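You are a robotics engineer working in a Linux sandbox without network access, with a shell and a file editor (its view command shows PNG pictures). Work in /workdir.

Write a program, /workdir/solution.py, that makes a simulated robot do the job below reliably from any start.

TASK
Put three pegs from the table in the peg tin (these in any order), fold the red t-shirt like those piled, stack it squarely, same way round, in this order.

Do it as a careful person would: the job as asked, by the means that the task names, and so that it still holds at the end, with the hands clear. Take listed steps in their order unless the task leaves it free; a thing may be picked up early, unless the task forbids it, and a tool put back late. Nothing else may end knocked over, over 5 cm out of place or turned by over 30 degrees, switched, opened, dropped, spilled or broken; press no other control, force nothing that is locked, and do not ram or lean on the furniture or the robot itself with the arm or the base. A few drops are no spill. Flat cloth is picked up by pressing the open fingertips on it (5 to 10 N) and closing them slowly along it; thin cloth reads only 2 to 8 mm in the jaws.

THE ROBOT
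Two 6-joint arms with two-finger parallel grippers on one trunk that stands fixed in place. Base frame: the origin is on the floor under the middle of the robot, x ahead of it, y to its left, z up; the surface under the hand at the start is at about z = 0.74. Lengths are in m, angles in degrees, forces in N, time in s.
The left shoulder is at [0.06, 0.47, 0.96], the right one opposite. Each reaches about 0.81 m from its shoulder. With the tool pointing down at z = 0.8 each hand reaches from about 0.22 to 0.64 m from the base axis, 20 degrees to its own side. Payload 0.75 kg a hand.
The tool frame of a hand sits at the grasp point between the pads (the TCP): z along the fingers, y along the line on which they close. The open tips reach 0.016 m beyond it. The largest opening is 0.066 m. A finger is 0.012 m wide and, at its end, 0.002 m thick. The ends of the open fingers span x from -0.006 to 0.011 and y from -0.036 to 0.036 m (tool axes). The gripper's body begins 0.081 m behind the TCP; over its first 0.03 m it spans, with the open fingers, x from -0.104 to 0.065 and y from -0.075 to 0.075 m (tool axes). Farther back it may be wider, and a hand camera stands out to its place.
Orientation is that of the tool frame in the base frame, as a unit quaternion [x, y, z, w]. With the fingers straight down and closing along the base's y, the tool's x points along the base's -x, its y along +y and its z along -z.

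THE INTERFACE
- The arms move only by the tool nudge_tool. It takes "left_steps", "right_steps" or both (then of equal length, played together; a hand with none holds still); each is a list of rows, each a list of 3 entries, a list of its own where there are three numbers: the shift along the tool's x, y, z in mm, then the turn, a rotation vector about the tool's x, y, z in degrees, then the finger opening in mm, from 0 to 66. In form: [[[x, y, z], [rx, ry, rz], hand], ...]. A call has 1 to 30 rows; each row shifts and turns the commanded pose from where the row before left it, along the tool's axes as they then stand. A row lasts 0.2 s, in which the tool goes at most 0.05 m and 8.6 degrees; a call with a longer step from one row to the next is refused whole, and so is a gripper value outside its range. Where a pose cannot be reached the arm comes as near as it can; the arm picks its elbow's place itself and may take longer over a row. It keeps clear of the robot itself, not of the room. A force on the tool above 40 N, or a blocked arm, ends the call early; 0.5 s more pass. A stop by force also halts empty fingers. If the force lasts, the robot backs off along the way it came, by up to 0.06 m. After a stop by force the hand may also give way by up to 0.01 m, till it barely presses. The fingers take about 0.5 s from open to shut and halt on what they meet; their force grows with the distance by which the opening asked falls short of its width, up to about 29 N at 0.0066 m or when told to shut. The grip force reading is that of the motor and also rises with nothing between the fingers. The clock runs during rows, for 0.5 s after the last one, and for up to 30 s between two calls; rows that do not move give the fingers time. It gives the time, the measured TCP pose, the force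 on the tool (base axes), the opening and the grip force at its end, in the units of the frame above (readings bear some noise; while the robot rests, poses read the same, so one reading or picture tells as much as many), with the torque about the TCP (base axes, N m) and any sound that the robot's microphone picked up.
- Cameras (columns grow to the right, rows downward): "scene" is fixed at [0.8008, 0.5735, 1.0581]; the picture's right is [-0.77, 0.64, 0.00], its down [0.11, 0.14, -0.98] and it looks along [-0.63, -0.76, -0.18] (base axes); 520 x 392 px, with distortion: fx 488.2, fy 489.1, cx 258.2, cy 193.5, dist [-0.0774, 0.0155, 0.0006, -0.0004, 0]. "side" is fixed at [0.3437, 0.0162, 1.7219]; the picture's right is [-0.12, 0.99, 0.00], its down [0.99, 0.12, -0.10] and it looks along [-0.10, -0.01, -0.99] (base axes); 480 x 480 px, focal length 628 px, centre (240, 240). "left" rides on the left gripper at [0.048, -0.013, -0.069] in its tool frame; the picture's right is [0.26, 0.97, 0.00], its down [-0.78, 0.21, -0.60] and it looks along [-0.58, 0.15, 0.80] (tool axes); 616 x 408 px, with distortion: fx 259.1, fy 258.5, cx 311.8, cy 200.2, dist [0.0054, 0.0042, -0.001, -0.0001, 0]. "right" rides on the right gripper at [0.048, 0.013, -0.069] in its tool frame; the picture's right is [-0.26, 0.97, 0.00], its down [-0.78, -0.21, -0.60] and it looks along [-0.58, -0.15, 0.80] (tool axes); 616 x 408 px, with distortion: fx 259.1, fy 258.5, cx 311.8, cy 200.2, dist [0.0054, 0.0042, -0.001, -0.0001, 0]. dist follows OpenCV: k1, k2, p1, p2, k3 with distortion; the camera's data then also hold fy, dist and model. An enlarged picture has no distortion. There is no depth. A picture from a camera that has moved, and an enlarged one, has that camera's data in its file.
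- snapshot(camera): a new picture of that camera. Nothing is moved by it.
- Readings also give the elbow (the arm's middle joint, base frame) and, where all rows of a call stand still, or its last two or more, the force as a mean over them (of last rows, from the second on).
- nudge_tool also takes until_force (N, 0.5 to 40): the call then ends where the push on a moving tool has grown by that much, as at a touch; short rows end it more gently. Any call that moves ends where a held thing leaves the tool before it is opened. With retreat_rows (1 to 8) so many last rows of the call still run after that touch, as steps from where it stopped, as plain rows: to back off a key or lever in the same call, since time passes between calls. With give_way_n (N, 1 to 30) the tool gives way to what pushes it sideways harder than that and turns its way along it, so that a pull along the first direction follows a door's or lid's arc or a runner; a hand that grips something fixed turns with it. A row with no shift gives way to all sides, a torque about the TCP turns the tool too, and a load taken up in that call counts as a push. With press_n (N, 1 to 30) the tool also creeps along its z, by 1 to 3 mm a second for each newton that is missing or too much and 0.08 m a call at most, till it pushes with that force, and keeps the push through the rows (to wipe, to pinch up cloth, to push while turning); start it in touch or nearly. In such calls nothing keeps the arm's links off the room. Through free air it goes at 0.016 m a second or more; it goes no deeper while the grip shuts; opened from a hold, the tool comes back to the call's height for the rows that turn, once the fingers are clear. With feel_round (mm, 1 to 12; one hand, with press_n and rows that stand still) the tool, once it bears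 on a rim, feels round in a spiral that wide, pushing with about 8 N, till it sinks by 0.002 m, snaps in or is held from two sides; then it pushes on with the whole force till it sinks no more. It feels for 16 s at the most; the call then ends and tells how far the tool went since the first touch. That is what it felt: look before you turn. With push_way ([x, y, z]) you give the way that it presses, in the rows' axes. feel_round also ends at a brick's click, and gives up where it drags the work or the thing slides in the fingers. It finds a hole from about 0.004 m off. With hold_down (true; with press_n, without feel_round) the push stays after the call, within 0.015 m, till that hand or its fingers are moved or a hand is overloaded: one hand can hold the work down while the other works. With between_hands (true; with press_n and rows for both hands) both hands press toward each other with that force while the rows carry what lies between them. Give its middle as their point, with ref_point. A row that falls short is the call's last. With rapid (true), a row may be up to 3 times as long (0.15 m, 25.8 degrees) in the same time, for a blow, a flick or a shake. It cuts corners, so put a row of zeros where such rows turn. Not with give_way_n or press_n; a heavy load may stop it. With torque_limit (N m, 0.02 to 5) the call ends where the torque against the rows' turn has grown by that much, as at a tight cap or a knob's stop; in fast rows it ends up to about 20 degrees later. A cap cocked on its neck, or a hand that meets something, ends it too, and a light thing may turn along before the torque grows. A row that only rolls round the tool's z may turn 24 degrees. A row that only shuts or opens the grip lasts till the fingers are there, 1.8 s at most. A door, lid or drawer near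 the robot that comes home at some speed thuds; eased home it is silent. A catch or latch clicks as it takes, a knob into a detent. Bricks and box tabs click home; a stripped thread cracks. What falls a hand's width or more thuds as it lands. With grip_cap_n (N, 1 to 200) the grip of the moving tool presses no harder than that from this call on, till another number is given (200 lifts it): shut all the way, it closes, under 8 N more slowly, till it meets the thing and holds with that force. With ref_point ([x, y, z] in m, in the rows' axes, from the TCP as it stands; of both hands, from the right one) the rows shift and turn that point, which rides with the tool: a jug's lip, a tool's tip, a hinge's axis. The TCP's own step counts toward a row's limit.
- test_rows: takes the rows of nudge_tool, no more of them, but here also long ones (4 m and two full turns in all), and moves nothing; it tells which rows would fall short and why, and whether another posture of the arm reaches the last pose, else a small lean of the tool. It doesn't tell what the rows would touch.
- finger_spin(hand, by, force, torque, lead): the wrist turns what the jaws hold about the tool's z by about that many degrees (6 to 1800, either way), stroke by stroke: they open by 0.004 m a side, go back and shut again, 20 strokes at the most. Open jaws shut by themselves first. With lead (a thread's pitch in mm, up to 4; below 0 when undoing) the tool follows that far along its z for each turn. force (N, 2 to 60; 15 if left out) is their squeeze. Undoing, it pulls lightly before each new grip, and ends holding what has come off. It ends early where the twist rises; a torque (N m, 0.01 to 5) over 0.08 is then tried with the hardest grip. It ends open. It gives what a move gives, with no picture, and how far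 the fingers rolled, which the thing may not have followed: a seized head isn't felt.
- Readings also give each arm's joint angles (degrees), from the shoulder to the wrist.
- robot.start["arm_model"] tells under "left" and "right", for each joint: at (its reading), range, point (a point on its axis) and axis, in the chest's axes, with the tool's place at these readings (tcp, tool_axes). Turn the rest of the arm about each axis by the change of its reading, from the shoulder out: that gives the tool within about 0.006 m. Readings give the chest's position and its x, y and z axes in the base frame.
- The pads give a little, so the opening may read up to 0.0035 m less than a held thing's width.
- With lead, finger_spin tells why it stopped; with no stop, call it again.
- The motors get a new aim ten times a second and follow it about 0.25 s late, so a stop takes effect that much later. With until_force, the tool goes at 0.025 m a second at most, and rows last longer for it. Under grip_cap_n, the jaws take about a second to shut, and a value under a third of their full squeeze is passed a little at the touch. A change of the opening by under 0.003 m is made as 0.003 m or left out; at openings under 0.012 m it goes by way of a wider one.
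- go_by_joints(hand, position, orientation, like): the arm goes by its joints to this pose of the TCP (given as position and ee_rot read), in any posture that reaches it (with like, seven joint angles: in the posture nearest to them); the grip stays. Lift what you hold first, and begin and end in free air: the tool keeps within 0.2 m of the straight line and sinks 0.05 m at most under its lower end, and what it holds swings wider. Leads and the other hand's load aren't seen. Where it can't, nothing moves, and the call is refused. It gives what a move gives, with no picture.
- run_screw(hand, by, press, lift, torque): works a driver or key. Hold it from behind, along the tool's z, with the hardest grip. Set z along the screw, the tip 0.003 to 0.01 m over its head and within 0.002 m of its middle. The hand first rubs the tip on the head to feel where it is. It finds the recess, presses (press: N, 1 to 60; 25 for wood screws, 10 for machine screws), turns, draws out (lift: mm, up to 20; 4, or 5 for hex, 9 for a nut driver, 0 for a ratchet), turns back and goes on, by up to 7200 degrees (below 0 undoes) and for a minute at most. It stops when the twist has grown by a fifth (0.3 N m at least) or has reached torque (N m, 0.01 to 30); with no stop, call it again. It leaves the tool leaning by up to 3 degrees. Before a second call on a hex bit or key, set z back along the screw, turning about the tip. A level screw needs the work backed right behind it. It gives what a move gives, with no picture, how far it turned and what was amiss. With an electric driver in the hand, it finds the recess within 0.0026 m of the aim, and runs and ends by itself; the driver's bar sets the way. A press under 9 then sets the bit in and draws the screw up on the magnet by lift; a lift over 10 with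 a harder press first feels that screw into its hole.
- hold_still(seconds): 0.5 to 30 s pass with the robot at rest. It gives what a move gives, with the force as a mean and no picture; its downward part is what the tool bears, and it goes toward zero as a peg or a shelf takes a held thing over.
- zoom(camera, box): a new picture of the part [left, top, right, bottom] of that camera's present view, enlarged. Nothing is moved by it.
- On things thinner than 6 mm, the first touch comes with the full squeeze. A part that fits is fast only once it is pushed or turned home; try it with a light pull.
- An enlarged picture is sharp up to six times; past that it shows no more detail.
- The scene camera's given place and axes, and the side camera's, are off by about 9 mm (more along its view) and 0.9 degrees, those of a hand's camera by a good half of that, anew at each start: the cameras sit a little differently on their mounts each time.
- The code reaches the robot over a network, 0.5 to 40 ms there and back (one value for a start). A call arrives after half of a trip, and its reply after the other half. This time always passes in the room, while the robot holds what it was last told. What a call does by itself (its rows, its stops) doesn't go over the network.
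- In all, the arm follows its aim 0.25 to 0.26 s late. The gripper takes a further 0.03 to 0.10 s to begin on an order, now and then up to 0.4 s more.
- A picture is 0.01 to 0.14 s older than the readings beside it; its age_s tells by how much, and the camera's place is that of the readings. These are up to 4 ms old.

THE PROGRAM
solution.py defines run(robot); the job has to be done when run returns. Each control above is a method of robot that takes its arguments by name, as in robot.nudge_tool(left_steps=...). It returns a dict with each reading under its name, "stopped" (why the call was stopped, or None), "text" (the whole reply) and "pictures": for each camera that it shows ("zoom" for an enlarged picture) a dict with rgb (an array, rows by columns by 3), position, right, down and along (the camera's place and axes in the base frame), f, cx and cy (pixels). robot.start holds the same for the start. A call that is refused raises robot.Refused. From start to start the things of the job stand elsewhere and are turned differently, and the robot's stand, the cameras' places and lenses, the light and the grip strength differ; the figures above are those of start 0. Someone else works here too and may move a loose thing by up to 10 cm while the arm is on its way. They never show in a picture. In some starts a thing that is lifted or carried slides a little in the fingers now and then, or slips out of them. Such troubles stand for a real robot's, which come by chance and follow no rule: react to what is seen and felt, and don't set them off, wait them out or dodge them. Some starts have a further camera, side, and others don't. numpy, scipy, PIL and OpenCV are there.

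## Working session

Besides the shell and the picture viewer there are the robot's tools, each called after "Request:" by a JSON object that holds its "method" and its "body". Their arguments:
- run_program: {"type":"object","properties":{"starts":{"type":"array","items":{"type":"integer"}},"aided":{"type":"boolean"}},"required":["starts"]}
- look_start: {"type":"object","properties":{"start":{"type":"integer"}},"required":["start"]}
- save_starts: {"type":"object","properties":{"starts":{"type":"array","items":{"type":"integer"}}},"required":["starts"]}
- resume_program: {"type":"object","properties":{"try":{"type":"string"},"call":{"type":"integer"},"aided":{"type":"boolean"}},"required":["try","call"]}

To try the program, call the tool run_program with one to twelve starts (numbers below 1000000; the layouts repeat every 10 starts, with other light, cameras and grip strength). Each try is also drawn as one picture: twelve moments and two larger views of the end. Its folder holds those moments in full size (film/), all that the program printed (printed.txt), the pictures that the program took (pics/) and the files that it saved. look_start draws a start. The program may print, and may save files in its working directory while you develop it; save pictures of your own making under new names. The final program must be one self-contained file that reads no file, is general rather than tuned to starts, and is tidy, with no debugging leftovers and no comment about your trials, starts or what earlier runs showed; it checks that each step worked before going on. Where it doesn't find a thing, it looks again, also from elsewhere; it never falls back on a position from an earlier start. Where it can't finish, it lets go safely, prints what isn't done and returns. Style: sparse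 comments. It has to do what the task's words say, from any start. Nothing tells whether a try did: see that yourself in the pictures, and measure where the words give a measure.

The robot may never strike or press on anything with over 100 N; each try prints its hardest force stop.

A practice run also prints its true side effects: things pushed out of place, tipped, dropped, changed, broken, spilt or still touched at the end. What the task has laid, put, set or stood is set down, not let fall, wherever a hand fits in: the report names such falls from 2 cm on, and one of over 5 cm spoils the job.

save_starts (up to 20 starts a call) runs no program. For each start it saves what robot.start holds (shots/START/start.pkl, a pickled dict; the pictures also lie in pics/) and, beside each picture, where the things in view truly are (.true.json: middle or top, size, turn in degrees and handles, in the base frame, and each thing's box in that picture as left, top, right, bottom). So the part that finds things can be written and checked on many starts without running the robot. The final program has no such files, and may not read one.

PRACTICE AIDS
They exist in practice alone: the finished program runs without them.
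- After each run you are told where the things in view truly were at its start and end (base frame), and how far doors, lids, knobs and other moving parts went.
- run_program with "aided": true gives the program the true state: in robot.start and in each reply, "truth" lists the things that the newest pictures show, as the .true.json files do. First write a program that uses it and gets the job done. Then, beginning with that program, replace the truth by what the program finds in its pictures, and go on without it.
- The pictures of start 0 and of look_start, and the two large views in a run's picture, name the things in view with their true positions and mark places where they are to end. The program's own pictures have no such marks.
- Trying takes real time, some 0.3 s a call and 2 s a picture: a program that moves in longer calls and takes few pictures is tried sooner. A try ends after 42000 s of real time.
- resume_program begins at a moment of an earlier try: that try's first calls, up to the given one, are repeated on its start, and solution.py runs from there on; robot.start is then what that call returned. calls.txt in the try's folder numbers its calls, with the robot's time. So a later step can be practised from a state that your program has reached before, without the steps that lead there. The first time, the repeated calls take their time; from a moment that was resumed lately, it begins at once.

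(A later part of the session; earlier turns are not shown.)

```bash
cd /workdir && cat src/c_pegs.py
```

```text
# ---------------------------------------------------------------- the table's things

TOUR = [{"left": (0.26, 0.15, 1.07, 0, -8), "right": (0.26, -0.15, 1.07, 0, -8)},
        {"left": (0.33, 0.28, 1.00, -65, 0), "right": (0.30, -0.42, 1.04, 0, -15)},
        {"left": (0.47, 0.16, 1.00, -90, 5), "right": (0.46, -0.36, 1.03, 60, 0)},
        {"left": (0.42, 0.12, 0.95, -30, 0), "right": (0.40, -0.20, 1.00, -45, 0)},
        {"left": (0.30, 0.24, 1.08, -30, -12), "right": (0.42, -0.26, 1.03, 15, -18)}]
OVERVIEW = {"left": (0.27, 0.11, 1.07, 0, -8), "right": (0.27, -0.23, 1.07, 0, -8)}


class Room:
    """The robot and what it knows of the table."""

    def __init__(self, robot):
        self.body = Body(robot)
        self.table = self.pile = self.tin = self.tin_view = self.tin_home = None
        self.pegs = []

    def survey(self):
        body = self.body
        body.move(leg(grip=dict.fromkeys(HANDS, OPEN), rows=2))
        views = body.look()
        for shift in (0, 0.06, -0.03):
            for stop in TOUR:
                body.move(leg({h: pose((x + shift, y), z - abs(shift), yaw, lean)
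                               for h, (x, y, z, yaw, lean) in stop.items()}, dict.fromkeys(HANDS, OPEN)))
                views += body.look()
            if calibrate(list(body.arm.values()), views):
                self.table = find_table(views)
                self.pile = find_pile(views, self.table)
                self.tin = find_tin(views, self.table)
                if self.pile is not None and self.tin is not None:
                    self.pegs = find_pegs(views, self.tin, self.free())
                    return
            views = views[-4:]
        raise GiveUp("the tin and the pile weren't found")

    def free(self):
        return self.table & ~grow(self.pile.mask, 9)

    def lookout(self, hand, xy, turn=0.0):
        """A pose from which the hand's camera sees that spot between the open fingers."""
        arm = self.body.arm[hand]
        yaw = arm.heading(xy) + turn
        for back in np.arange(0.1, 0.6, 0.03):
            lean = np.clip(np.degrees(np.arctan2(back, 0.33)) - 32, -15, 20)
            p = pose(xy[:2] - back * way(yaw), TABLE + 0.28, yaw, lean)
            p[0] = max(p[0], 0.25)
            if arm.reaches(p):
                break
        return p

    def stand_by(self, xy):
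        """A pose for the left hand from which it watches the right one work."""
        place = np.array([0.3 + 0.4 * max(xy[0] - 0.3, 0), max(xy[1] + 0.3, 0.17)])
        return pose(place, TABLE + 0.3, bearing(xy[:2] - place), 0)

    def look_from(self, poses):
        self.body.travel(poses, {h: OPEN for h in poses if self.body.grip[h] > 0})
        return self.body.look()

    def update_tin(self, views):
        tin = find_tin(views, self.table & (norm(SPOTS - self.tin[:2]) < 0.16))
        if tin is not None:
            self.tin = np.r_[tin[:2], wrap(tin[2], self.tin[2], 180)]
        return tin is not None

    def seek_tin(self):
        views = []
        for turn in (0, -40, 40):
            before = self.tin
            views += self.look_from({"right": self.lookout("right", self.tin, turn), "left": self.stand_by(self.tin)})
            self.tin_view = views[-2]
            if self.update_tin(views) and (norm(self.tin[:2] - before[:2]) < 0.02 or turn):
                return views
        self.survey()
        return views

    # ------------------------------------------------------------ pegs

    def stow_pegs(self, count=3):
        self.seek_tin()
        spare = max(len(self.pegs) - count, 0)
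        slots, missed, checked = [], [], False
        for _ in range(6 * count):
            if not self.pegs or len(slots) >= count and len(self.pegs) <= spare:
                if checked:
                    break
                self.seek_pegs(thorough=len(slots) < count)
                checked = True
                continue
            peg = min(self.pegs, key=lambda p: (sum(norm(p[:2] - m[:2]) < 0.03 for m in missed),
                                                -self.finger_room(p), norm(p[:2] - self.tin[:2])))
            self.pegs = [p for p in self.pegs if p is not peg]
            held, checked = self.pick_peg(peg, self.peg_slot(slots)[0]), False
            if held is None or not self.place_peg(held, slots):
                missed.append(peg)
                self.seek_pegs()
                self.pegs = [p for p in self.pegs if sum(norm(p[:2] - m[:2]) < 0.03 for m in missed) < 4]
        return len(slots) >= count and len(self.pegs) <= spare or checked and not self.pegs and bool(missed)

    def seek_pegs(self, thorough=False):
        views = self.seek_tin()
        for stop in TOUR if thorough else [OVERVIEW]:
            views += self.look_from({h: pose((x, y), z, yaw, lean) for h, (x, y, z, yaw, lean) in stop.items()})
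        self.pegs = find_pegs(views, self.tin, self.free())

    def finger_room(self, peg):
        fingers = to_table(peg, [[0, 0.02], [0, -0.02]])
        gaps = [-box_depth(to_thing(p, fingers), *PEG[:2]).max() for p in self.pegs if p is not peg]
        return min(gaps + [-box_depth(to_thing(self.tin, fingers), *TIN[:2]).max() - 0.01, 0.015])

    def peg_slot(self, taken):
        """The best pose to let a peg go in, and its place in the tin, beside those taken."""
        arm, inner = self.body.arm["right"], TIN[:2] - 0.01
        body = lattice(PEG[0], PEG[1], 0.018)
        best = -np.inf, None, None
        for angle in range(0, 360, 15):
            yaw = wrap(self.tin[2] + angle)
            least = arm.leaning(self.tin[:2] - 0.02 * way(yaw), TIN_FLOOR + 0.01, yaw)
            if least is None or abs(wrap(yaw - arm.heading(self.tin))) > 100:
                continue
            for xy in lattice(0.048, 0.048, 0.008):
                slot = np.r_[xy, angle]
                points = to_table(slot, body)
                score = min(box_depth(points, *inner).min(), 0.012)
                for other in taken:
                    score -= 0.3 * max(box_depth(to_thing(other, points), *PEG[:2]).max() + 0.004, 0)
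                    score -= 0.3 * max(0.022 - norm(other[:2] - xy), 0)
                if len(taken) < 2:
                    score += 0.15 * min(abs(to_thing(slot, [0, 0])[1]), 0.021)
                if score < best[0]:
                    continue
                p = arm.leaning(to_table(self.tin, xy), TIN_FLOOR + 0.01, yaw, norm(least[4:]))
                if p is not None:
                    lean = norm(p[4:])
                    back = 0.028 * np.tan(np.radians(lean)) + 0.01
                    fingers = to_table(slot, [[-back, 0.024], [-back, -0.024], [0.01, 0.024], [0.01, -0.024]])
                    score += min(box_depth(fingers, *inner).min() - 0.004, 0) - 0.0002 * lean
                    if score > best[0]:
                        best = score, p, slot
        if best[1] is None:
            raise GiveUp("the tin is out of reach")
        return best[1:]

    def peg_grip(self, peg, lean):
        """A clear pose to take the peg in, leaning as nearly as may be as it will over the tin."""
        arm = self.body.arm["right"]
        yaw = wrap(peg[2], arm.heading(peg), 180)
        leans = [t * way(yaw) for t in (25, 15) if t < lean + 5] + [(0, 0)]
        for tilt in leans + [(-10, 0), (-20, 0), (-30, 0)]:
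            p = np.r_[peg[:2], TABLE, yaw, tilt]
            p[4:] = arm.eased(p - [0.008, 0, 0, 0, 0, 0])[4:]
            p[2] += 0.005 + abs(to_thing([0, 0, yaw], p[4:])) @ [0.00014, 0.00022]
            lower = p - [0.008, 0, 0.01, 0, 0, 0]
            if arm.reaches(p) and self.body.can(leg({"right": raised(lower, TABLE + 0.1)}), leg({"right": lower})):
                return p
        return None

    def pick_peg(self, peg, slot):
        """Takes the peg up; gives the lean that it is held with, or None."""
        body = self.body
        if body.aim("right")[2] < TABLE + 0.09:
            body.move(leg({"right": raised(body.aim("right"), TABLE + 0.1)}))
        grip = self.peg_grip(peg, norm(slot[4:]))
        if grip is None:
            return None
        body.travel({"right": raised(grip, TABLE + 0.06), "left": self.stand_by(self.tin)}, {"right": OPEN})
        seen = find_pegs(body.look(["right"]), self.tin, self.free(), peg)
        if not seen or abs(wrap(seen[0][2] - peg[2], 0, 180)) > 25:
            return None
        grip = np.r_[seen[0][:2], grip[2], wrap(seen[0][2], grip[3], 180), grip[4:]] + body.lag("right")
        arrived = body.move(leg({"right": grip + 0.024 * UP}, {"right": 36}, rows=2),
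                            leg({"right": grip}, speed=0.05))
        if arrived and body.at("right")[2] < TABLE + 0.016:
            body.move(leg(grip={"right": 0}, rows=3), leg(rows=2), leg({"right": grip + 0.04 * UP}, speed=0.1))
            if 0.009 < body.width("right") < 0.026:
                return grip[4:] @ way(grip[3])
            body.move(leg({"right": grip + 0.004 * UP}, speed=0.1))
        body.move(leg(grip={"right": 36}))
        return None

    def place_peg(self, lean, slots):
        body = self.body
        for _ in range(3):
            goal, slot = self.peg_slot(slots)
            droop = PEG[0] / 2 * np.sin(np.radians(abs(norm(goal[4:]) - lean)))
            over = raised(goal, TABLE + TIN[2] + 0.035 + droop)
            way_there = np.linspace(body.aim("right"), over, 20)
            blocked = ((box_depth(to_thing(self.tin, way_there[:, :2]), *TIN[:2]) > -0.075)
                       | (sample(distance_to(self.pile.mask), way_there[:, :2]) < 0.075))
            rise = way_there[max(blocked.argmax() - 1, 0)]
            low = max(body.aim("right")[2], TABLE + 0.04 + droop * blocked.argmax() / 20)
            body.move(leg({"right": raised(rise, low), "left": self.stand_by(self.tin)}),
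                      leg({"right": raised(rise, over[2] + 0.01)}))
            if body.width("right") < 0.009 or tin_stays(self.tin_view, *body.look(["left"]), self.tin):
                break
            self.seek_tin()
        else:
            goal, slot = self.peg_slot(slots)
            over = raised(goal, over[2])
        body.move(leg({"right": over + 0.01 * UP}), leg({"right": over - 0.012 * UP}))
        if body.width("right") < 0.009:
            body.move(leg(grip={"right": 36}))
            return False
        goal = goal + 0.7 * droop * UP + body.lag("right")
        body.move(leg({"right": goal}, speed=0.06))
        body.move(leg(grip={"right": 1000 * body.width("right") + 9}), leg(rows=1),
                  leg({"right": raised(goal, TABLE + 0.11)}, speed=0.12))
        slots.append(slot)
        return True

    # ------------------------------------------------------------ the tin

    def tin_room(self, taken):
        """For each spot, the gap that the tin would leave there to what is taken."""
        half = int(norm(TIN[:2]) / 2 / CELL) + 1
        offsets = CELL * np.moveaxis(np.mgrid[-half:half + 1, -half:half + 1], 0, -1)
        shape = box_depth(to_thing([0, 0, self.tin[2]], offsets), *TIN[:2], 0.012) > 0
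        return distance_to(cv2.dilate(np.uint8(taken), np.uint8(shape)) > 0)

    def park_tin(self, area):
        """Slides the tin out of that area."""
        for _ in range(3):
            self.seek_tin()
            room = self.tin_room(area)
            if sample(room, self.tin[None, :2])[0] > 0:
                return
            if self.tin_home is None:
                self.tin_home = self.tin
            cost = (norm(SPOTS - self.tin[:2]) + 3 * np.maximum(self.body.arm["right"].radius(SPOTS) - 0.66, 0)
                    + 30 * np.maximum(0.012 - room, 0)
                    + 10 * np.maximum(0.045 - self.tin_room(self.pile.mask), 0)
                    + 50 * np.maximum(0.02 - self.tin_room(~self.table), 0))
            self.slide_tin(np.r_[spot(np.unravel_index(cost.argmin(), cost.shape)), self.tin[2]], self.pile.mask)

    def return_tin(self):
        for _ in range(4):
            if self.tin_home is None:
                break
            views = self.seek_tin()
            turn = wrap(self.tin_home[2] - self.tin[2], 0, 180)
            if norm(self.tin[:2] - self.tin_home[:2]) < 0.02 and abs(turn) < 12:
                self.tin_home = None
            else:
                taken = self.pile.mask | outline(views, "red", self.table, TABLE + 0.02)
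                self.slide_tin(np.r_[self.tin_home[:2], self.tin[2] + turn], taken)
        return self.tin_home is None

    def slide_tin(self, goal, taken):
        body, arm = self.body, self.body.arm["right"]
        room = self.tin_room(taken)

        def route_cost(via):
            points = np.r_[np.linspace(self.tin[:2], via, 15), np.linspace(via, goal[:2], 15)]
            return (norm(via - self.tin[:2]) + norm(goal[:2] - via) + 0.1 * arm.radius(via)
                    + 20 * np.maximum(0.025 - sample(room, points), 0).mean())

        middle = (self.tin + goal) / 2
        route = [self.tin, np.r_[min(middle[:2] + lattice(0.24, 0.24, 0.02), key=route_cost), middle[2]], goal]
        grips = []
        for wall in (0, 90, 180, 270):
            out = TIN[wall % 180 // 90] / 2 - 0.002
            for along in (0, 0.015, -0.015, 0.03, -0.03):
                xy = to_table([0, 0, wall], [out, along])
                yaw = wrap(self.tin[2] + wall + 90, arm.heading(self.tin), 180) - self.tin[2]
                for lean in range(0, 42, 4):
                    poses = [pose(to_table(p, xy), TABLE + TIN[2] - 0.016, p[2] + yaw, lean) for p in route]
                    if all(arm.reaches(p) for p in poses):
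                        grips.append((lean + 150 * abs(along), poses))
                        break
        if not grips:
            raise GiveUp("the tin can't be reached to move it")
        first, via, last = min(grips, key=lambda g: g[0])[1]
        body.travel({"right": first + 0.04 * UP}, {"right": OPEN})
        before = self.tin
        if not tin_stays(self.tin_view, *body.look(["left"]), self.tin):
            return
        first = first + body.lag("right") + 0.004 * UP
        if body.move(leg({"right": first + 0.03 * UP}, {"right": 30}, rows=2), leg({"right": first}, speed=0.06)):
            body.move(leg(grip={"right": 0}, rows=3), leg(rows=2))
            if 0.001 < body.width("right") < 0.012:
                if body.move(leg({"right": via + 0.003 * UP}, speed=0.12), leg({"right": last + 0.003 * UP}, speed=0.12),
                             leg({"right": last})):
                    self.tin = goal
                else:
                    self.tin = np.r_[body.at("right")[:2] + before[:2] - first[:2], before[2]]
        body.move(leg(grip={"right": 24}), leg({"right": raised(body.aim("right"), TABLE + 0.1)}, speed=0.12))

    # ------------------------------------------------------------ the pile

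    def seek_pile(self, colour="yellow"):
        """Looks where the pile stands now, by the colour of its top shirt."""
        pile, views = self.pile, []
        z = pile.z - 0.008 if colour == "yellow" else pile.z + 0.018
        for turn in (-35, 35, 0):
            views += self.look_from({"right": self.lookout("right", pile.place, turn), "left": self.stand_by(pile.place)})
            mask = outline(views, colour, self.table & (norm(SPOTS - pile.place[:2]) < 0.28), z)
            if mask.sum() * CELL ** 2 > 0.6 * pile.length * pile.width and turn >= 0:
                pile.follow(Bundle(mask, z))
                return views
        raise GiveUp("the pile wasn't found again")

    def pile_lane(self, goal):
        """The area that the pile and the pushing hand take up on their way there."""
        corners = lattice(self.pile.length + 0.04, self.pile.width + 0.08, 0.05)
        points = np.concatenate([to_table(place, corners) for place in (self.pile.place, goal)])
        return filled(cv2.convexHull(np.float32(points))[:, 0])

    def pushes(self, places, step):
        """Pushes from the places, as rows of side, length and turn; where each ends; and its cost."""
        strokes = np.mgrid[0:360:90, step:0.37:step, -24:25:4].reshape(3, -1).T
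        side, length, turn = strokes[abs(strokes[:, 2]) <= 220 * strokes[:, 1]].T
        xy, angle = places[..., None, :2], places[..., None, 2]
        ends = np.concatenate([xy + length[:, None] * way(angle + side + turn / 2), (angle + turn)[..., None]], -1)
        depth = np.where(side % 180, self.pile.width, self.pile.length) / 2
        behind = xy - (depth + 0.03)[:, None] * way(angle + side)
        awkward = ((np.minimum(*(arm.radius(behind) for arm in self.body.arm.values())) > 0.59)
                   | (behind[..., 0] < BASE_EDGE) | (ends[..., 0] < BASE_EDGE + 0.4 * self.pile.length))
        return np.c_[side, length, turn], ends, 0.2 + length + 0.0003 * abs(turn) / length + 10 * awkward

    def push_poses(self, stroke, room):
        """A hand and its poses for that push, the first just short of the pile; None if neither can."""
        pile, (side, length, turn) = self.pile, stroke
        tips = np.array([-(pile.width if side % 180 else pile.length) / 2 - 0.009, -0.009 * np.radians(turn) / length])
        places = [np.r_[pile.place[:2] + t * length * way(pile.place[2] + side + t * turn / 2),
                        pile.place[2] + side + t * turn] for t in np.linspace(0, 1, 7)]
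        taken = np.r_[to_thing([0, 0, side], lattice(pile.length, pile.width, 0.03)),
                      lattice(0.03, 0.08, 0.015) + tips - [0.025, 0]]
        gaps = [sample(room, to_table(place, taken)).min() for place in places]
        if gaps[0] <= 0 or min(gaps) < min(0.008, gaps[0] - 0.002):
            return None
        route = [np.r_[to_table(place, tips - [0.02 * (k == 0), 0]), place[2]] for k, place in enumerate(places)]
        for lean in (22, 16, 28, 34, 10, 5, 0):
            for hand in HANDS[::-1]:
                arm = self.body.arm[hand]
                for roll in (0, 180):
                    roll = wrap(route[0][2] + roll, arm.heading(route[0])) - route[0][2]
                    poses = [pose(p, TABLE + 0.009, p[2] + roll, lean, p[2]) for p in route]
                    if all(arm.reaches(p) and p[4] <= base_lean(p) for p in poses):
                        return hand, poses
        return None

    def plan_push(self, goal, tolerance, room):
        """The first of one or two pushes that bring the pile nearer the goal: its end, hand and poses."""
        def miss(places):
            return 0.25 * np.maximum(norm((places - goal) / tolerance) - 0.6, 0)

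        strokes, ends, cost = self.pushes(self.pile.place, 0.01)
        strokes, ends, cost = strokes[cost < 5], ends[cost < 5], cost[cost < 5]
        _, later, more = self.pushes(ends, 0.02)
        cost += np.minimum(miss(ends), (more + miss(later)).min(1))
        for k in np.argsort(cost)[:150]:
            push = cost[k] < miss(self.pile.place) and self.push_poses(strokes[k], room)
            if push:
                return ends[k], *push
        return None

    def slide_pile(self, goal, tolerance, colour="yellow", taken=False):
        """Pushes the pile to the goal with open fingertips; gives how many tolerances off it is left."""
        body, pile = self.body, self.pile
        room = distance_to(taken | (box_depth(to_thing(self.tin, SPOTS), *TIN[:2]) > 0))
        for _ in range(5):
            say('PILE', pile.place, 'goal', goal, 'miss', norm((pile.place - goal) / tolerance))
            push = self.plan_push(goal, tolerance, room)
            if push is None:
                break
            end, hand, poses = push
            say('PUSH', hand, end, poses[0], poses[-1])
            other = HANDS[hand == "left"]
            body.travel({hand: poses[0] + 0.02 * UP, other: pose((0.3, 0.3 * SIDE[other]), 1.05, 0)},
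                        {hand: OPEN}, TABLE + 0.12)
            body.move(leg({hand: poses[0] + body.lag(hand)}, speed=0.08))
            for part in (poses[1:2], poses[2:4], poses[4:]):
                if not body.move(*[leg({hand: p + body.lag(hand)}, speed=0.1) for p in part]):
                    break
            here, back = body.aim(hand), np.r_[-0.02 * unit((poses[-1] - poses[-2])[:2]), 0.01, 0, 0, 0]
            body.move(leg({hand: here + back}, speed=0.1), leg({hand: here + 2 * back + 0.09 * UP}))
            pile.place = end
            self.seek_pile(colour)
            mark('pushed')
        return norm((pile.place - goal) / tolerance)
```

```bash
cd /workdir && cat src/b_vision.py; cat dev/exp11.py dev/spy.py dev/build.sh
```

```text
# ---------------------------------------------------------------- pictures

CELL = 0.002
CORNER = np.array([0.92, 0.5])
ROWS, COLUMNS = 390, 650


def spot(cells):
    return CORNER - CELL * np.asarray(cells, float)


def cell(xy):
    return (CORNER - np.asarray(xy, float)) / CELL


SPOTS = spot(np.moveaxis(np.mgrid[:ROWS, :COLUMNS], 0, -1))


def disc(radius):
    return cv2.getStructuringElement(cv2.MORPH_ELLIPSE, (2 * radius + 1,) * 2)


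def grow(mask, radius):
    step = cv2.dilate if radius > 0 else cv2.erode
    return step(mask.astype(np.uint8), disc(abs(radius))) > 0


def blur(image, sigma):
    return cv2.GaussianBlur(image.astype(np.float32), (0, 0), sigma)


def sample(image, xy):
    return ndimage.map_coordinates(image, np.moveaxis(cell(xy), -1, 0), order=1, mode="nearest")


def largest(mask):
    labels, count = ndimage.label(mask)
    return labels == 1 + np.bincount(labels[mask], minlength=count + 2)[1:].argmax()


class View:
    """A hand camera's picture, sorted into colours as they stand against the table's."""

    def __init__(self, picture, arm, reading):
        self.arm, self.reading = arm, reading
        self.lens = np.array([[picture["f"], 0, picture["cx"]],
                              [0, picture.get("fy", picture["f"]), picture["cy"]], [0, 0, 1]])
        self.given = (np.array(picture["position"]), Rotation.from_matrix(
            np.array([picture["right"], picture["down"], picture["along"]]).T).as_matrix())
        self.offsets = np.zeros(6)
        self.settle()
        rgb = cv2.undistort(picture["rgb"], self.lens, np.array(picture.get("dist", [0.0] * 5)))
        self.grey = np.log(rgb.mean(2) + 6).astype(np.float32)
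        red, green, blue = np.moveaxis(np.log(blur(rgb, 0.9) + 6), 2, 0)
        colour = np.dstack([red - green, green - blue, (red + green + blue) / 3])
        seen = self.flat(colour)[cell([0.8, 0])[0].astype(int):cell([0.22, 0])[0].astype(int)]
        seen = seen[::3, ::3].reshape(-1, 3)
        seen = seen[(seen[:, 2] > 4) & (seen[:, 2] < 5.45) & (norm(seen[:, :2] - [0.07, 0.14]) < 0.15)]
        wood = np.median(seen, 0) if len(seen) > 50 else np.array([0.07, 0.14, 5.0])
        warm, yellow, light = np.moveaxis(colour - wood, 2, 0)
        dull = (abs(warm) < 0.25) & (abs(yellow + 0.08) < 0.25)
        self.clear = ~grow(grow((light < -2) | dull & (light < -0.85), -3), 7)
        self.red = (warm - yellow > 0.3) & (yellow < 0.12)
        self.blue = (warm + yellow < -0.5) & (warm < -0.12)
        self.yellow = (yellow - warm > 0.19) & (yellow > 0.15)
        self.tin = dull & (warm + yellow < -0.085) & (warm < -0.02)
        self.wood = (abs(warm) < 0.07) & (abs(yellow) < 0.11) & (abs(light) < 0.7) & ~self.tin

    def settle(self):
        """Puts the camera where the offsets say it is."""
        turn, shift = self.arm.bend(*self.reading)
        tool, mount = turn @ self.reading[1], self.arm.offsets[6:]
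        self.place = turn @ self.given[0] + shift + tool @ mount[3:] + self.offsets[3:]
        self.axes = spin(self.offsets[:3] + tool @ mount[:3]) @ turn @ self.given[1]

    def flat(self, image, z=TABLE):
        """The image as it falls on the level plane at that height."""
        plane = np.array([[0, -CELL, CORNER[0]], [-CELL, 0, CORNER[1]], [0, 0, z]])
        plane[:, 2] -= self.place
        out = cv2.warpPerspective(image.astype(np.float32), self.lens @ self.axes.T @ plane,
                                  (COLUMNS, ROWS), flags=cv2.INTER_LINEAR | cv2.WARP_INVERSE_MAP)
        out[SPOTS @ self.axes[:2, 2] < self.place @ self.axes[:, 2] - z * self.axes[2, 2] + 0.01] = 0
        return out

    def shows(self, mask, z=TABLE):
        steep = norm(SPOTS - self.place[:2]) < 2.2 * (self.place[2] - z)
        return (self.flat(mask, z) > 0.98) & steep

    def rays(self, xy):
        return (np.c_[xy, np.full(len(xy), TABLE)] - self.place) @ self.axes

    def hits(self, rays):
        """Where the rays meet the table, and how that moves with the arm's and the view's offsets."""
        rays = rays @ self.axes.T
        rays *= (TABLE - self.place[2]) / rays[:, 2:]
        slide = np.eye(3)[:2] - rays[:, :2, None] / rays[:, 2, None, None] * [0, 0, 1]
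        change = np.concatenate([np.cross(rays[:, None], slide), slide], 2)
        points, axes = self.arm.joints(*self.reading)
        joints = np.c_[axes, np.cross(axes, self.place - points)].T
        return (self.place + rays)[:, :2], change @ np.c_[joints, np.kron(np.eye(2), self.reading[1]), np.eye(6)]

    def grain(self, sigma):
        mask = self.shows(grow(grow(self.wood, 1), -4) & self.clear).astype(np.float32)
        grey = self.flat(self.grey) * mask
        fine, coarse = (blur(grey, s) / (blur(mask, s) + 1e-4) for s in (sigma, 4 * sigma))
        return (fine - coarse) * mask, mask


def match_grain(first, second, search, size=64):
    """Patches of the table in two views: their spots in each, and how sharply they agree."""
    def product(image, patch):
        return cv2.matchTemplate(image, patch, cv2.TM_CCORR)

    shared = cv2.blur(first[1] * second[1], (size, size))
    second = [np.pad(image, search) for image in second]
    shifts = np.moveaxis(np.mgrid[-search:search + 1, -search:search + 1], 0, -1).reshape(-1, 2)
    found = []
    for row in range(0, ROWS - size, size * 2 // 3):
        for col in range(0, COLUMNS - size, size * 2 // 3):
            if shared[row + size // 2, col + size // 2] < 0.4:
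                continue
            a, a_mask = (image[row:row + size, col:col + size] for image in first)
            b, b_mask = (image[row:row + size + 2 * search, col:col + size + 2 * search] for image in second)
            score = product(b, a) / np.sqrt(np.maximum(product(b * b, a_mask) * product(b_mask, a * a), 1e-9))
            score = np.where(product(b_mask, a_mask) > 0.3 * size * size, score, 0).ravel()
            best, peak = shifts[score.argmax()], min(score.max(), 1)
            if peak < 0.55 or abs(best[0]) == search:
                continue
            weight = np.exp((score - score.max()) / (0.05 * (1.05 - peak)))
            weight /= weight.sum()
            mean = weight @ shifts
            spread = (shifts - mean).T * weight @ (shifts - mean) + 0.15 * np.eye(2)
            spread[1, 1] += 4 * search ** 2 * (abs(best[1]) == search)
            y, x = best + search
            middle = np.argwhere(a_mask * b_mask[y:y + size, x:x + size]).mean(0) + [row, col]
            found.append((spot(middle), spot(middle + mean), np.linalg.cholesky(np.linalg.inv(spread)).T / CELL))
    return [np.array(column) for column in zip(*found)]


def calibrate(arms, views):
    """Finds the arms' offsets under which the table looks alike in all views; True if it does."""
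    spread = np.r_[np.tile(np.r_[np.radians([0.7, 0.4, 0.4, 2, 2, 2.5, 0.4, 0.4, 0.4]), [0.0035] * 3], 2),
                   np.tile(np.r_[np.radians([0.12] * 3), [0.0006] * 3], len(views))]
    index = [np.r_[12 * arms.index(v.arm) + np.arange(12), 24 + 6 * k + np.arange(6)] for k, v in enumerate(views)]
    offsets = np.concatenate([thing.offsets for thing in arms + views])
    for sigma, search in ((2.2, 26), (1.6, 16), (1.1, 9), (0.8, 5)):
        grains = [view.grain(sigma) for view in views]
        pairs = [(i, j, match_grain(grains[i], grains[j], search)) for i in range(len(views)) for j in range(i)]
        pairs = [(i, j, views[i].rays(m[0]), views[j].rays(m[1]), m[2]) for i, j, m in pairs if m]
        for tolerance in (12, 8, 6, 4, 3, 2, 2, 2):
            normal, slope, misses = np.diag(spread ** -2), offsets / spread ** 2, []
            for i, j, rays_i, rays_j, sharpness in pairs:
                (a, by_a), (b, by_b) = views[i].hits(rays_i), views[j].hits(rays_j)
                miss = np.einsum("nab,nb->na", sharpness, a - b)
                change = np.zeros((len(miss), 2, len(offsets)))
                change[..., index[i]] += sharpness @ by_a
                change[..., index[j]] -= sharpness @ by_b
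                change = change.reshape(-1, len(offsets))
                weighted = change.T * np.repeat(0.25 / (1 + (norm(miss) / tolerance) ** 2), 2)
                normal += weighted @ change
                slope += weighted @ miss.ravel()
                misses.extend(norm(miss))
            offsets = offsets - np.linalg.solve(normal, slope)
            parts = np.split(offsets, np.r_[12, 24 + 6 * np.arange(len(views))])
            for thing, part in zip(arms + views, parts):
                thing.offsets = part
            for view in views:
                view.settle()
    return len(misses) > 60 and np.percentile(misses, 75) < 1.0


def share(views, colour, z):
    """For each cell at that height: which share of the views that see it show the colour; and how many do."""
    seen = [view.shows(view.clear, z) for view in views]
    count = np.sum(seen, 0)
    shown = np.sum([view.flat(getattr(view, colour), z) * s for view, s in zip(views, seen)], 0)
    return (shown / np.maximum(count, 1)).astype(np.float32), count


def lattice(length, width, step):
    u, v = (np.linspace(-side / 2, side / 2, int(round(side / step)) + 1) for side in (length, width))
    return np.stack(np.meshgrid(u, v), -1).reshape(-1, 2)


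def box_depth(points, length, width, rounding=0.0):
    """How far inside a box with round corners the points lie; below 0 outside."""
    over = abs(points) - [length / 2 - rounding, width / 2 - rounding]
    return rounding - norm(np.maximum(over, 0)) - np.minimum(over.max(-1), 0)


def refine(evidence, points, weights, place, reach=0.006):
    """The place near this one where the weighted points gather most evidence, and how much."""
    scale = np.array([reach, reach, np.degrees(reach / norm(points).max())])
    best = minimize(lambda d: -weights @ sample(evidence, to_table(place + d * scale, points)), np.zeros(3),
                    method="Nelder-Mead",
                    options={"initial_simplex": np.r_[np.zeros((1, 3)), np.eye(3)], "xatol": 0.05, "fatol": 1})
    return place + best.x * scale, -best.fun


def search(evidence, points, weights, angles, allowed, shrink=2):
    """The same, among all the allowed cells and the angles."""
    small = blur(evidence, shrink / 2)[::shrink, ::shrink]
    half = int(norm(points).max() / CELL / shrink) + 2
    best = -np.inf, None
    for angle in angles:
        kernel = np.zeros((2 * half + 1,) * 2, np.float32)
        at = np.rint(half - to_table([0, 0, angle], points) / CELL / shrink).astype(int)
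        np.add.at(kernel, tuple(at.T), weights)
        score = cv2.filter2D(small, -1, kernel, borderType=cv2.BORDER_CONSTANT)
        score[~allowed[::shrink, ::shrink]] = -1e9
        if score.max() > best[0]:
            best = score.max(), np.r_[spot(shrink * np.array(np.unravel_index(score.argmax(), score.shape))), angle]
    return refine(blur(evidence, 0.8), points, weights, best[1], CELL * shrink)


def contrast(inside, outside):
    return inside / inside.sum() - outside / outside.sum()


# ---------------------------------------------------------------- things

PEG = np.array([0.08, 0.018, 0.016])
TIN = np.array([0.138, 0.108, 0.04])
TIN_FLOOR = TABLE + 0.004


def filled(xy):
    return cv2.fillPoly(np.zeros((ROWS, COLUMNS), np.uint8), [np.int32(np.rint(cell(xy)[:, ::-1]))], 1) > 0


def distance_to(mask):
    return cv2.distanceTransform(np.uint8(~mask), cv2.DIST_L2, 5) * CELL


def find_table(views):
    wood = largest(grow(share(views, "wood", TABLE)[0] > 0.55, -5))
    table = np.ones_like(wood)
    for axis in (0, 1):
        lines = np.ma.array(SPOTS[..., axis], mask=~wood)
        low, high = np.ma.median(lines.min(axis)), np.ma.median(lines.max(axis))
        table &= (SPOTS[..., axis] > low - 0.014) & (SPOTS[..., axis] < high + 0.014)
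    return table


def find_pegs(views, tin, area, near=None):
    """The places of the pegs that lie in the area, outside the tin."""
    blue, _ = share(views, "blue", TABLE + 0.7 * PEG[2])
    evidence = np.maximum(2 * blue - 1, 0) * area * (box_depth(to_thing(tin, SPOTS), *TIN[:2]) < 0)
    wood = np.maximum(share(views, "wood", TABLE)[0], blue)
    allowed = area if near is None else area & (norm(SPOTS - near[:2]) < 0.025)
    points = lattice(0.11, 0.046, 0.002)
    depth = box_depth(points, *PEG[:2])
    weights = contrast(depth > 0, depth < -0.003)
    pegs = []
    while allowed.any() and len(pegs) < (6 if near is None else 1):
        place, score = search(evidence, points, weights, range(0, 180, 12), allowed)
        if score < 0.42:
            break
        if near is not None or sample(wood, to_table(place, points[depth < -0.008])).mean() > 0.55:
            pegs.append(place)
        evidence[box_depth(to_thing(place, SPOTS), *PEG[:2]) > -0.004] = 0
    return pegs


def find_tin(views, area):
    """The tin's place by its colour, then by the bright line of its rim; None if it isn't seen."""
    z = TABLE + TIN[2]
    tin, count = share(views, "tin", z)
    wood, _ = share(views, "wood", z)
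    points = lattice(0.19, 0.16, 0.004)
    depth = box_depth(points, *TIN[:2], 0.012)
    place, score = search(tin - wood, points, contrast(depth > 0, depth < 0), range(0, 180, 10), area, 3)
    if score < 0.6:
        return None
    seen = [view.shows(view.clear, z) for view in views]
    greys = [view.flat(view.grey, z) for view in views]
    ridge = sum(np.clip(blur(g, 0.7) - blur(g, 2.5), -0.12, 0.12) * grow(s, -3) for g, s in zip(greys, seen))
    points = lattice(0.15, 0.12, 0.001)
    points = points[abs(box_depth(points, *TIN[:2], 0.012) - 0.001) < 0.0006]
    place, _ = search(ridge / np.maximum(count, 1), points, np.ones(len(points)) / len(points),
                      place[2] + np.arange(-12, 13, 2), norm(SPOTS - place[:2]) < 0.025, 1)
    return place


def tin_stays(before, now, tin):
    """Compares two views from one place: False if bare table shows where the tin was."""
    z = TABLE + TIN[2]
    was = grow(before.shows(before.tin & before.clear, z), -2) & (box_depth(to_thing(tin, SPOTS), *TIN[:2]) > -0.04)
    return (was & now.shows(now.wood & now.clear, z)).sum() < 0.06 * was.sum()


class Bundle:
    """The outline of a folded garment: its place (the angle along its length), size and height."""

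    def __init__(self, mask, z):
        self.mask, self.z = mask, z
        middle, size, angle = cv2.minAreaRect(np.float32(SPOTS[mask]))
        self.place = np.r_[middle, angle + 90 * (size[1] > size[0])]
        self.length, self.width = max(size) + CELL, min(size) + CELL

    def follow(self, seen):
        self.place = np.r_[seen.place[:2], wrap(seen.place[2], self.place[2], 90)]
        self.mask = box_depth(to_thing(self.place, SPOTS), self.length, self.width) > 0


def outline(views, colour, area, z, level=0.7):
    return largest(grow(grow((share(views, colour, z)[0] > level) & area, -2), 2))


def agreed_height(views, colour, area, heights):
    """The height at which the views agree best on the outline of the coloured thing."""
    def doubt(z):
        part, _ = share(views, colour, z)
        return (part * (1 - part))[area].sum()
    return min(heights, key=doubt)


def find_pile(views, area):
    """The top shirt of the pile, with the angle toward its collar; None if it isn't seen."""
    rough = outline(views, "yellow", area, TABLE + 0.03)
    if rough.sum() * CELL ** 2 < 0.025:
        return None
    around = grow(rough, 20)
    z = agreed_height(views, "yellow", around, TABLE + np.arange(0.01, 0.08, 0.004))
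    pile = Bundle(outline(views, "yellow", around, z), z + 0.008)
    if pile.mask.sum() * CELL ** 2 < 0.85 * pile.length * pile.width:
        return None
    along, across = np.moveaxis(to_thing(pile.place, SPOTS), -1, 0)
    seams = []
    for view in views:
        grey = view.flat(view.grey, pile.z)
        seen = grow(view.shows(view.clear & view.yellow, pile.z), -4) & (abs(across) < 0.3 * pile.width)
        lines = (blur(grey, 0.7) - blur(grey, 2)) ** 2
        ends = [lines[seen & (end * along > 0.25 * pile.length)] for end in (1, -1)]
        if min(map(len, ends)) > 300:
            seams.append(np.log(ends[0].mean() / ends[1].mean()))
    if not seams:
        return None
    pile.place[2] = wrap(pile.place[2] + 180 * (np.mean(seams) < 0))
    return pile


V={}
def experiment(spy,S):
    global mark,close
    V.update(back=.03,lift=.12,seq='D2',shoulder=.135,hemdrag=.015,apex=.9,over=0,sweep=.03,bite=.015,opening=.028,creep=.8,up=.018,y=2,drag=.025,foldbite=.028)
    V.update({0:dict(seq='D3',y=5),
      1:dict(seq='B2',back=0,over=.02),
      2:dict(seq='D2',y=5,over=.02,bite=.022,opening=.04,shoulder=.115),
      3:dict(seq='B3',back=0,lift=.07,sweep=0.012),
      4:dict(seq='D3',over=.02,back=.05,bite=.02,opening=.034,creep=0),
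      5:dict(seq='B2',y=5,lift=.2,shoulder=.15),
      6:dict(seq='D2',back=0,lift=.2,bite=.022,opening=.04,up=.03,drag=.04),
      7:dict(seq='D3',y=5,over=.035,hemdrag=.03,up=.03,drag=.01),
      8:dict(seq='B3',y=5,back=.05,bite=.02,opening=.03,creep=.4,over=.01),
      9:dict(seq='D2',back=0,lift=.07,over=.035,foldbite=.02,drag=.01),
      10:dict(seq='D1',lift=.2,back=.05,over=.02,bite=.012,opening=.022,foldbite=.035),
      11:dict(seq='D2',y=5,back=-.02,over=.01,creep=0,bite=.018,opening=.036,sweep=.04)}[S])
    say(V)
    room=Room(spy); body=room.body; _watch(spy,body); stage=['']
    def close(hands,tag):
        for h in hands: spy.snapshot(camera=h); _LOG[-1]['close']=(stage[0],tag)
    def mark(tag,hands=0):
        if hands: close(HANDS,tag)
        peek(spy,stage[0]+tag)
    room.survey()
    say('pile',room.pile.place,room.pile.length,room.pile.width,room.pile.z,'tin',room.tin,'pegs',*room.pegs)
    say('stowed',room.stow_pegs())
    f=Folder(room); home=room.pile.place
    goal=np.array([.372,f.middle-.222,8]); tol=np.array([.02,.008,8])
    room.park_tin(f.area()|room.pile_lane(goal))
    over=(SPOTS[room.pile.mask,1].max()-(f.middle-.255))
    if over>0: room.seek_pile(); say('away',room.slide_pile(home+np.r_[(over+.02)*way(home[2]-90),0],np.array([.03,.008,10])))
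    def see(tag,fn=f.see,**kw):
        n=len(_LOG); c=fn(**kw)
        for e in _LOG[n:]: e['tag']=tag
        peek(spy,tag); stage[0]=tag+'>'; return c
    for _ in range(3):
        spots=f.swap(see('heap',f.see_heap))
        if spots: break
    else: return
    for _ in range(3):
        if f.take_swapped(see('swapped'),spots): break
    else: return
    yaws={'left':-35,'right':35}; seq=V['seq']
    if seq[0]=='D': say('lay',f.lay(.39,.284,COLLAR_X+(.388 if seq=='D1' else .41),1,.02,yaws))
    else: say('lay',f.lay(.39,.284,.275,-1,.02,yaws))
    c=see('spread1'); f.locate(c,180*(seq[0]=='D')); u,v=SHIRT_POINTS.T
    if c.cover(f.place,abs(v)<.1)<.7: say('not flat'); return
    if seq[1]!='1' or c.cover(f.place,abs(v)<.14)<.93:
        say('shoulders',f.spread_by_shoulders(c) or f.spread_by_shoulders(see('again'))); c=see('spread2'); f.locate(c,180)
    if seq[1]=='3' or c.cover(f.place,abs(v)<.1)<.9:
        say('hem',f.spread_by_hem(c) or f.spread_by_hem(see('again'))); c=see('spread3'); f.locate(c,180)
    if c.cover(f.place,abs(v)<.1)<.85: say('not flat'); return
    for h in HANDS:
        for part in ('sleeve','hem','rest'):
            if f.fold_side(c,h,part):
                c=see(h[0]+part); say('collar',c.fit(f.place,(u>-.05)&(abs(v)<.08)))
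    if V['y']==2: say('hemfold',f.fold_hem(c)); c=see('packet',z=TABLE+.01,level=.7)
    room.seek_pile(); say('there',room.slide_pile(goal,tol,taken=c.mask))
    stage[0]='stack>'
    say('stack',f.stack(c) if V['y']==2 else f.stack_strip(c))
    def final(tag):
        n=len(_LOG); p=room.pile.place
        for turn in (-35,35): room.look_from({'right':room.lookout('right',p,turn),'left':room.stand_by(p)})
        room.look_from({'right':pose(p[:2]+[.02,.02],TABLE+.31,0,-18)})
        for e in _LOG[n:]: e['tag']=tag
        peek(spy,tag)
    final('stacked')
    say('back',room.slide_pile(home,np.array([.012,.012,6]),'red')); say('tin',room.return_tin()); final('stacked2')
# dev only: records every call
import pickle as _pk, time as _tm, traceback as _tb, sys as _sys
_LOG=[]; _TXT=[]; _T0=_tm.time()
def say(*a):
    _TXT.append(' '.join(str(np.round(x,3) if isinstance(x,(np.ndarray,float)) else x) for x in a))
    with open('log.txt','a') as f: f.write(_TXT[-1]+'\n')
def _dump(): _pk.dump(_LOG,open('log.pkl','wb'))
def _who():
    return '<'.join([f.name for f in _tb.extract_stack()[::-1] if f.name not in('_who','call','move','look','<listcomp>','travel','can','run','_run')][:2])
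class Spy:
    def __init__(s,r):
        s.r=r; s.Refused=r.Refused; s.start=r.start; s.n=0; s.body=None; s.truth={}; s.note(r.start,'start',{})
    def note(s,o,name,kw):
        e={k:v for k,v in o.items() if k!='pictures'}; e.update(n=s.n,call=name,who=_who(),kw=kw,pictures={})
        for c,p in (o.get('pictures') or {}).items():
            e['pictures'][c]=dict(p,rgb=None,jpg=cv2.imencode('.jpg',p['rgb'],[cv2.IMWRITE_JPEG_QUALITY,97,cv2.IMWRITE_JPEG_SAMPLING_FACTOR,cv2.IMWRITE_JPEG_SAMPLING_FACTOR_444])[1])
        if s.body: e['offsets']={h:a.offsets.copy() for h,a in s.body.arm.items()}
        for t in o.get('truth') or []: s.truth[t['name']]=t
        _LOG.append(e)
    def __getattr__(s,name):
        def call(**kw):
            try: o=getattr(s.r,name)(**kw)
            except s.r.Refused as x: say('REFUSED',name,_who(),x); raise
            s.n+=1; s.note(o,name,kw)
            if name=='test_rows' and 'fall short' in o['text']: say(f'#{s.n}',_who(),o['text'][:150].replace('\n',' '))
            return o
        return call
def _watch(spy,body):
    spy.body=body; mv=body.move
    def move(*legs,**kw):
        plan=body.plan(legs); goal={h:body.arm[h].true_pose(*r[-1][1]) for h,r in plan.items()}; t0=body.now['t']
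        ok=mv(*legs,**kw); o=body.now
        say(f"#{spy.n} {_who()} rows {len(next(iter(plan.values())))} t {o['t']} real {_tm.time()-_T0:.0f}",'' if ok else f"FAILED {o['stopped']}",*[f"\n     {h[0]} {np.round(g[:3],3).tolist()} {np.round(g[3:]).tolist()} e {np.round((body.at(h)-g)[:3]*1e3).tolist()} F {o[h+'_force']} w {o[h+'_gripper_width']*1e3:.1f}" for h,g in goal.items()])
        return ok
    body.move=move
def peek(spy,tag,cams=('side','scene')):
    for c in cams:
        spy.snapshot(camera=c); _LOG[-1]['tag']=tag
    t=spy.truth.get('red t-shirt')
    if t: say('   PEEK',tag,{k:v for k,v in t.items() if k not in('name','corners')})
    _dump()
def run(robot):
    spy=Spy(robot)
    try: experiment(spy,IDS.get(round(float(robot.start['pictures']['scene']['position'][0]),4)))
    except Exception: say(_tb.format_exc()); print(_tb.format_exc()[-300:])
    _dump()
#!/bin/sh
# usage: dev/build.sh dev/expN.py
cd /workdir; cat src/[a-y]_*.py dev/ids.py dev/spy.py $1 > solution.py; python -m pyflakes solution.py 2>/dev/null; python -c "import ast;ast.parse(open('solution.py').read())"
```

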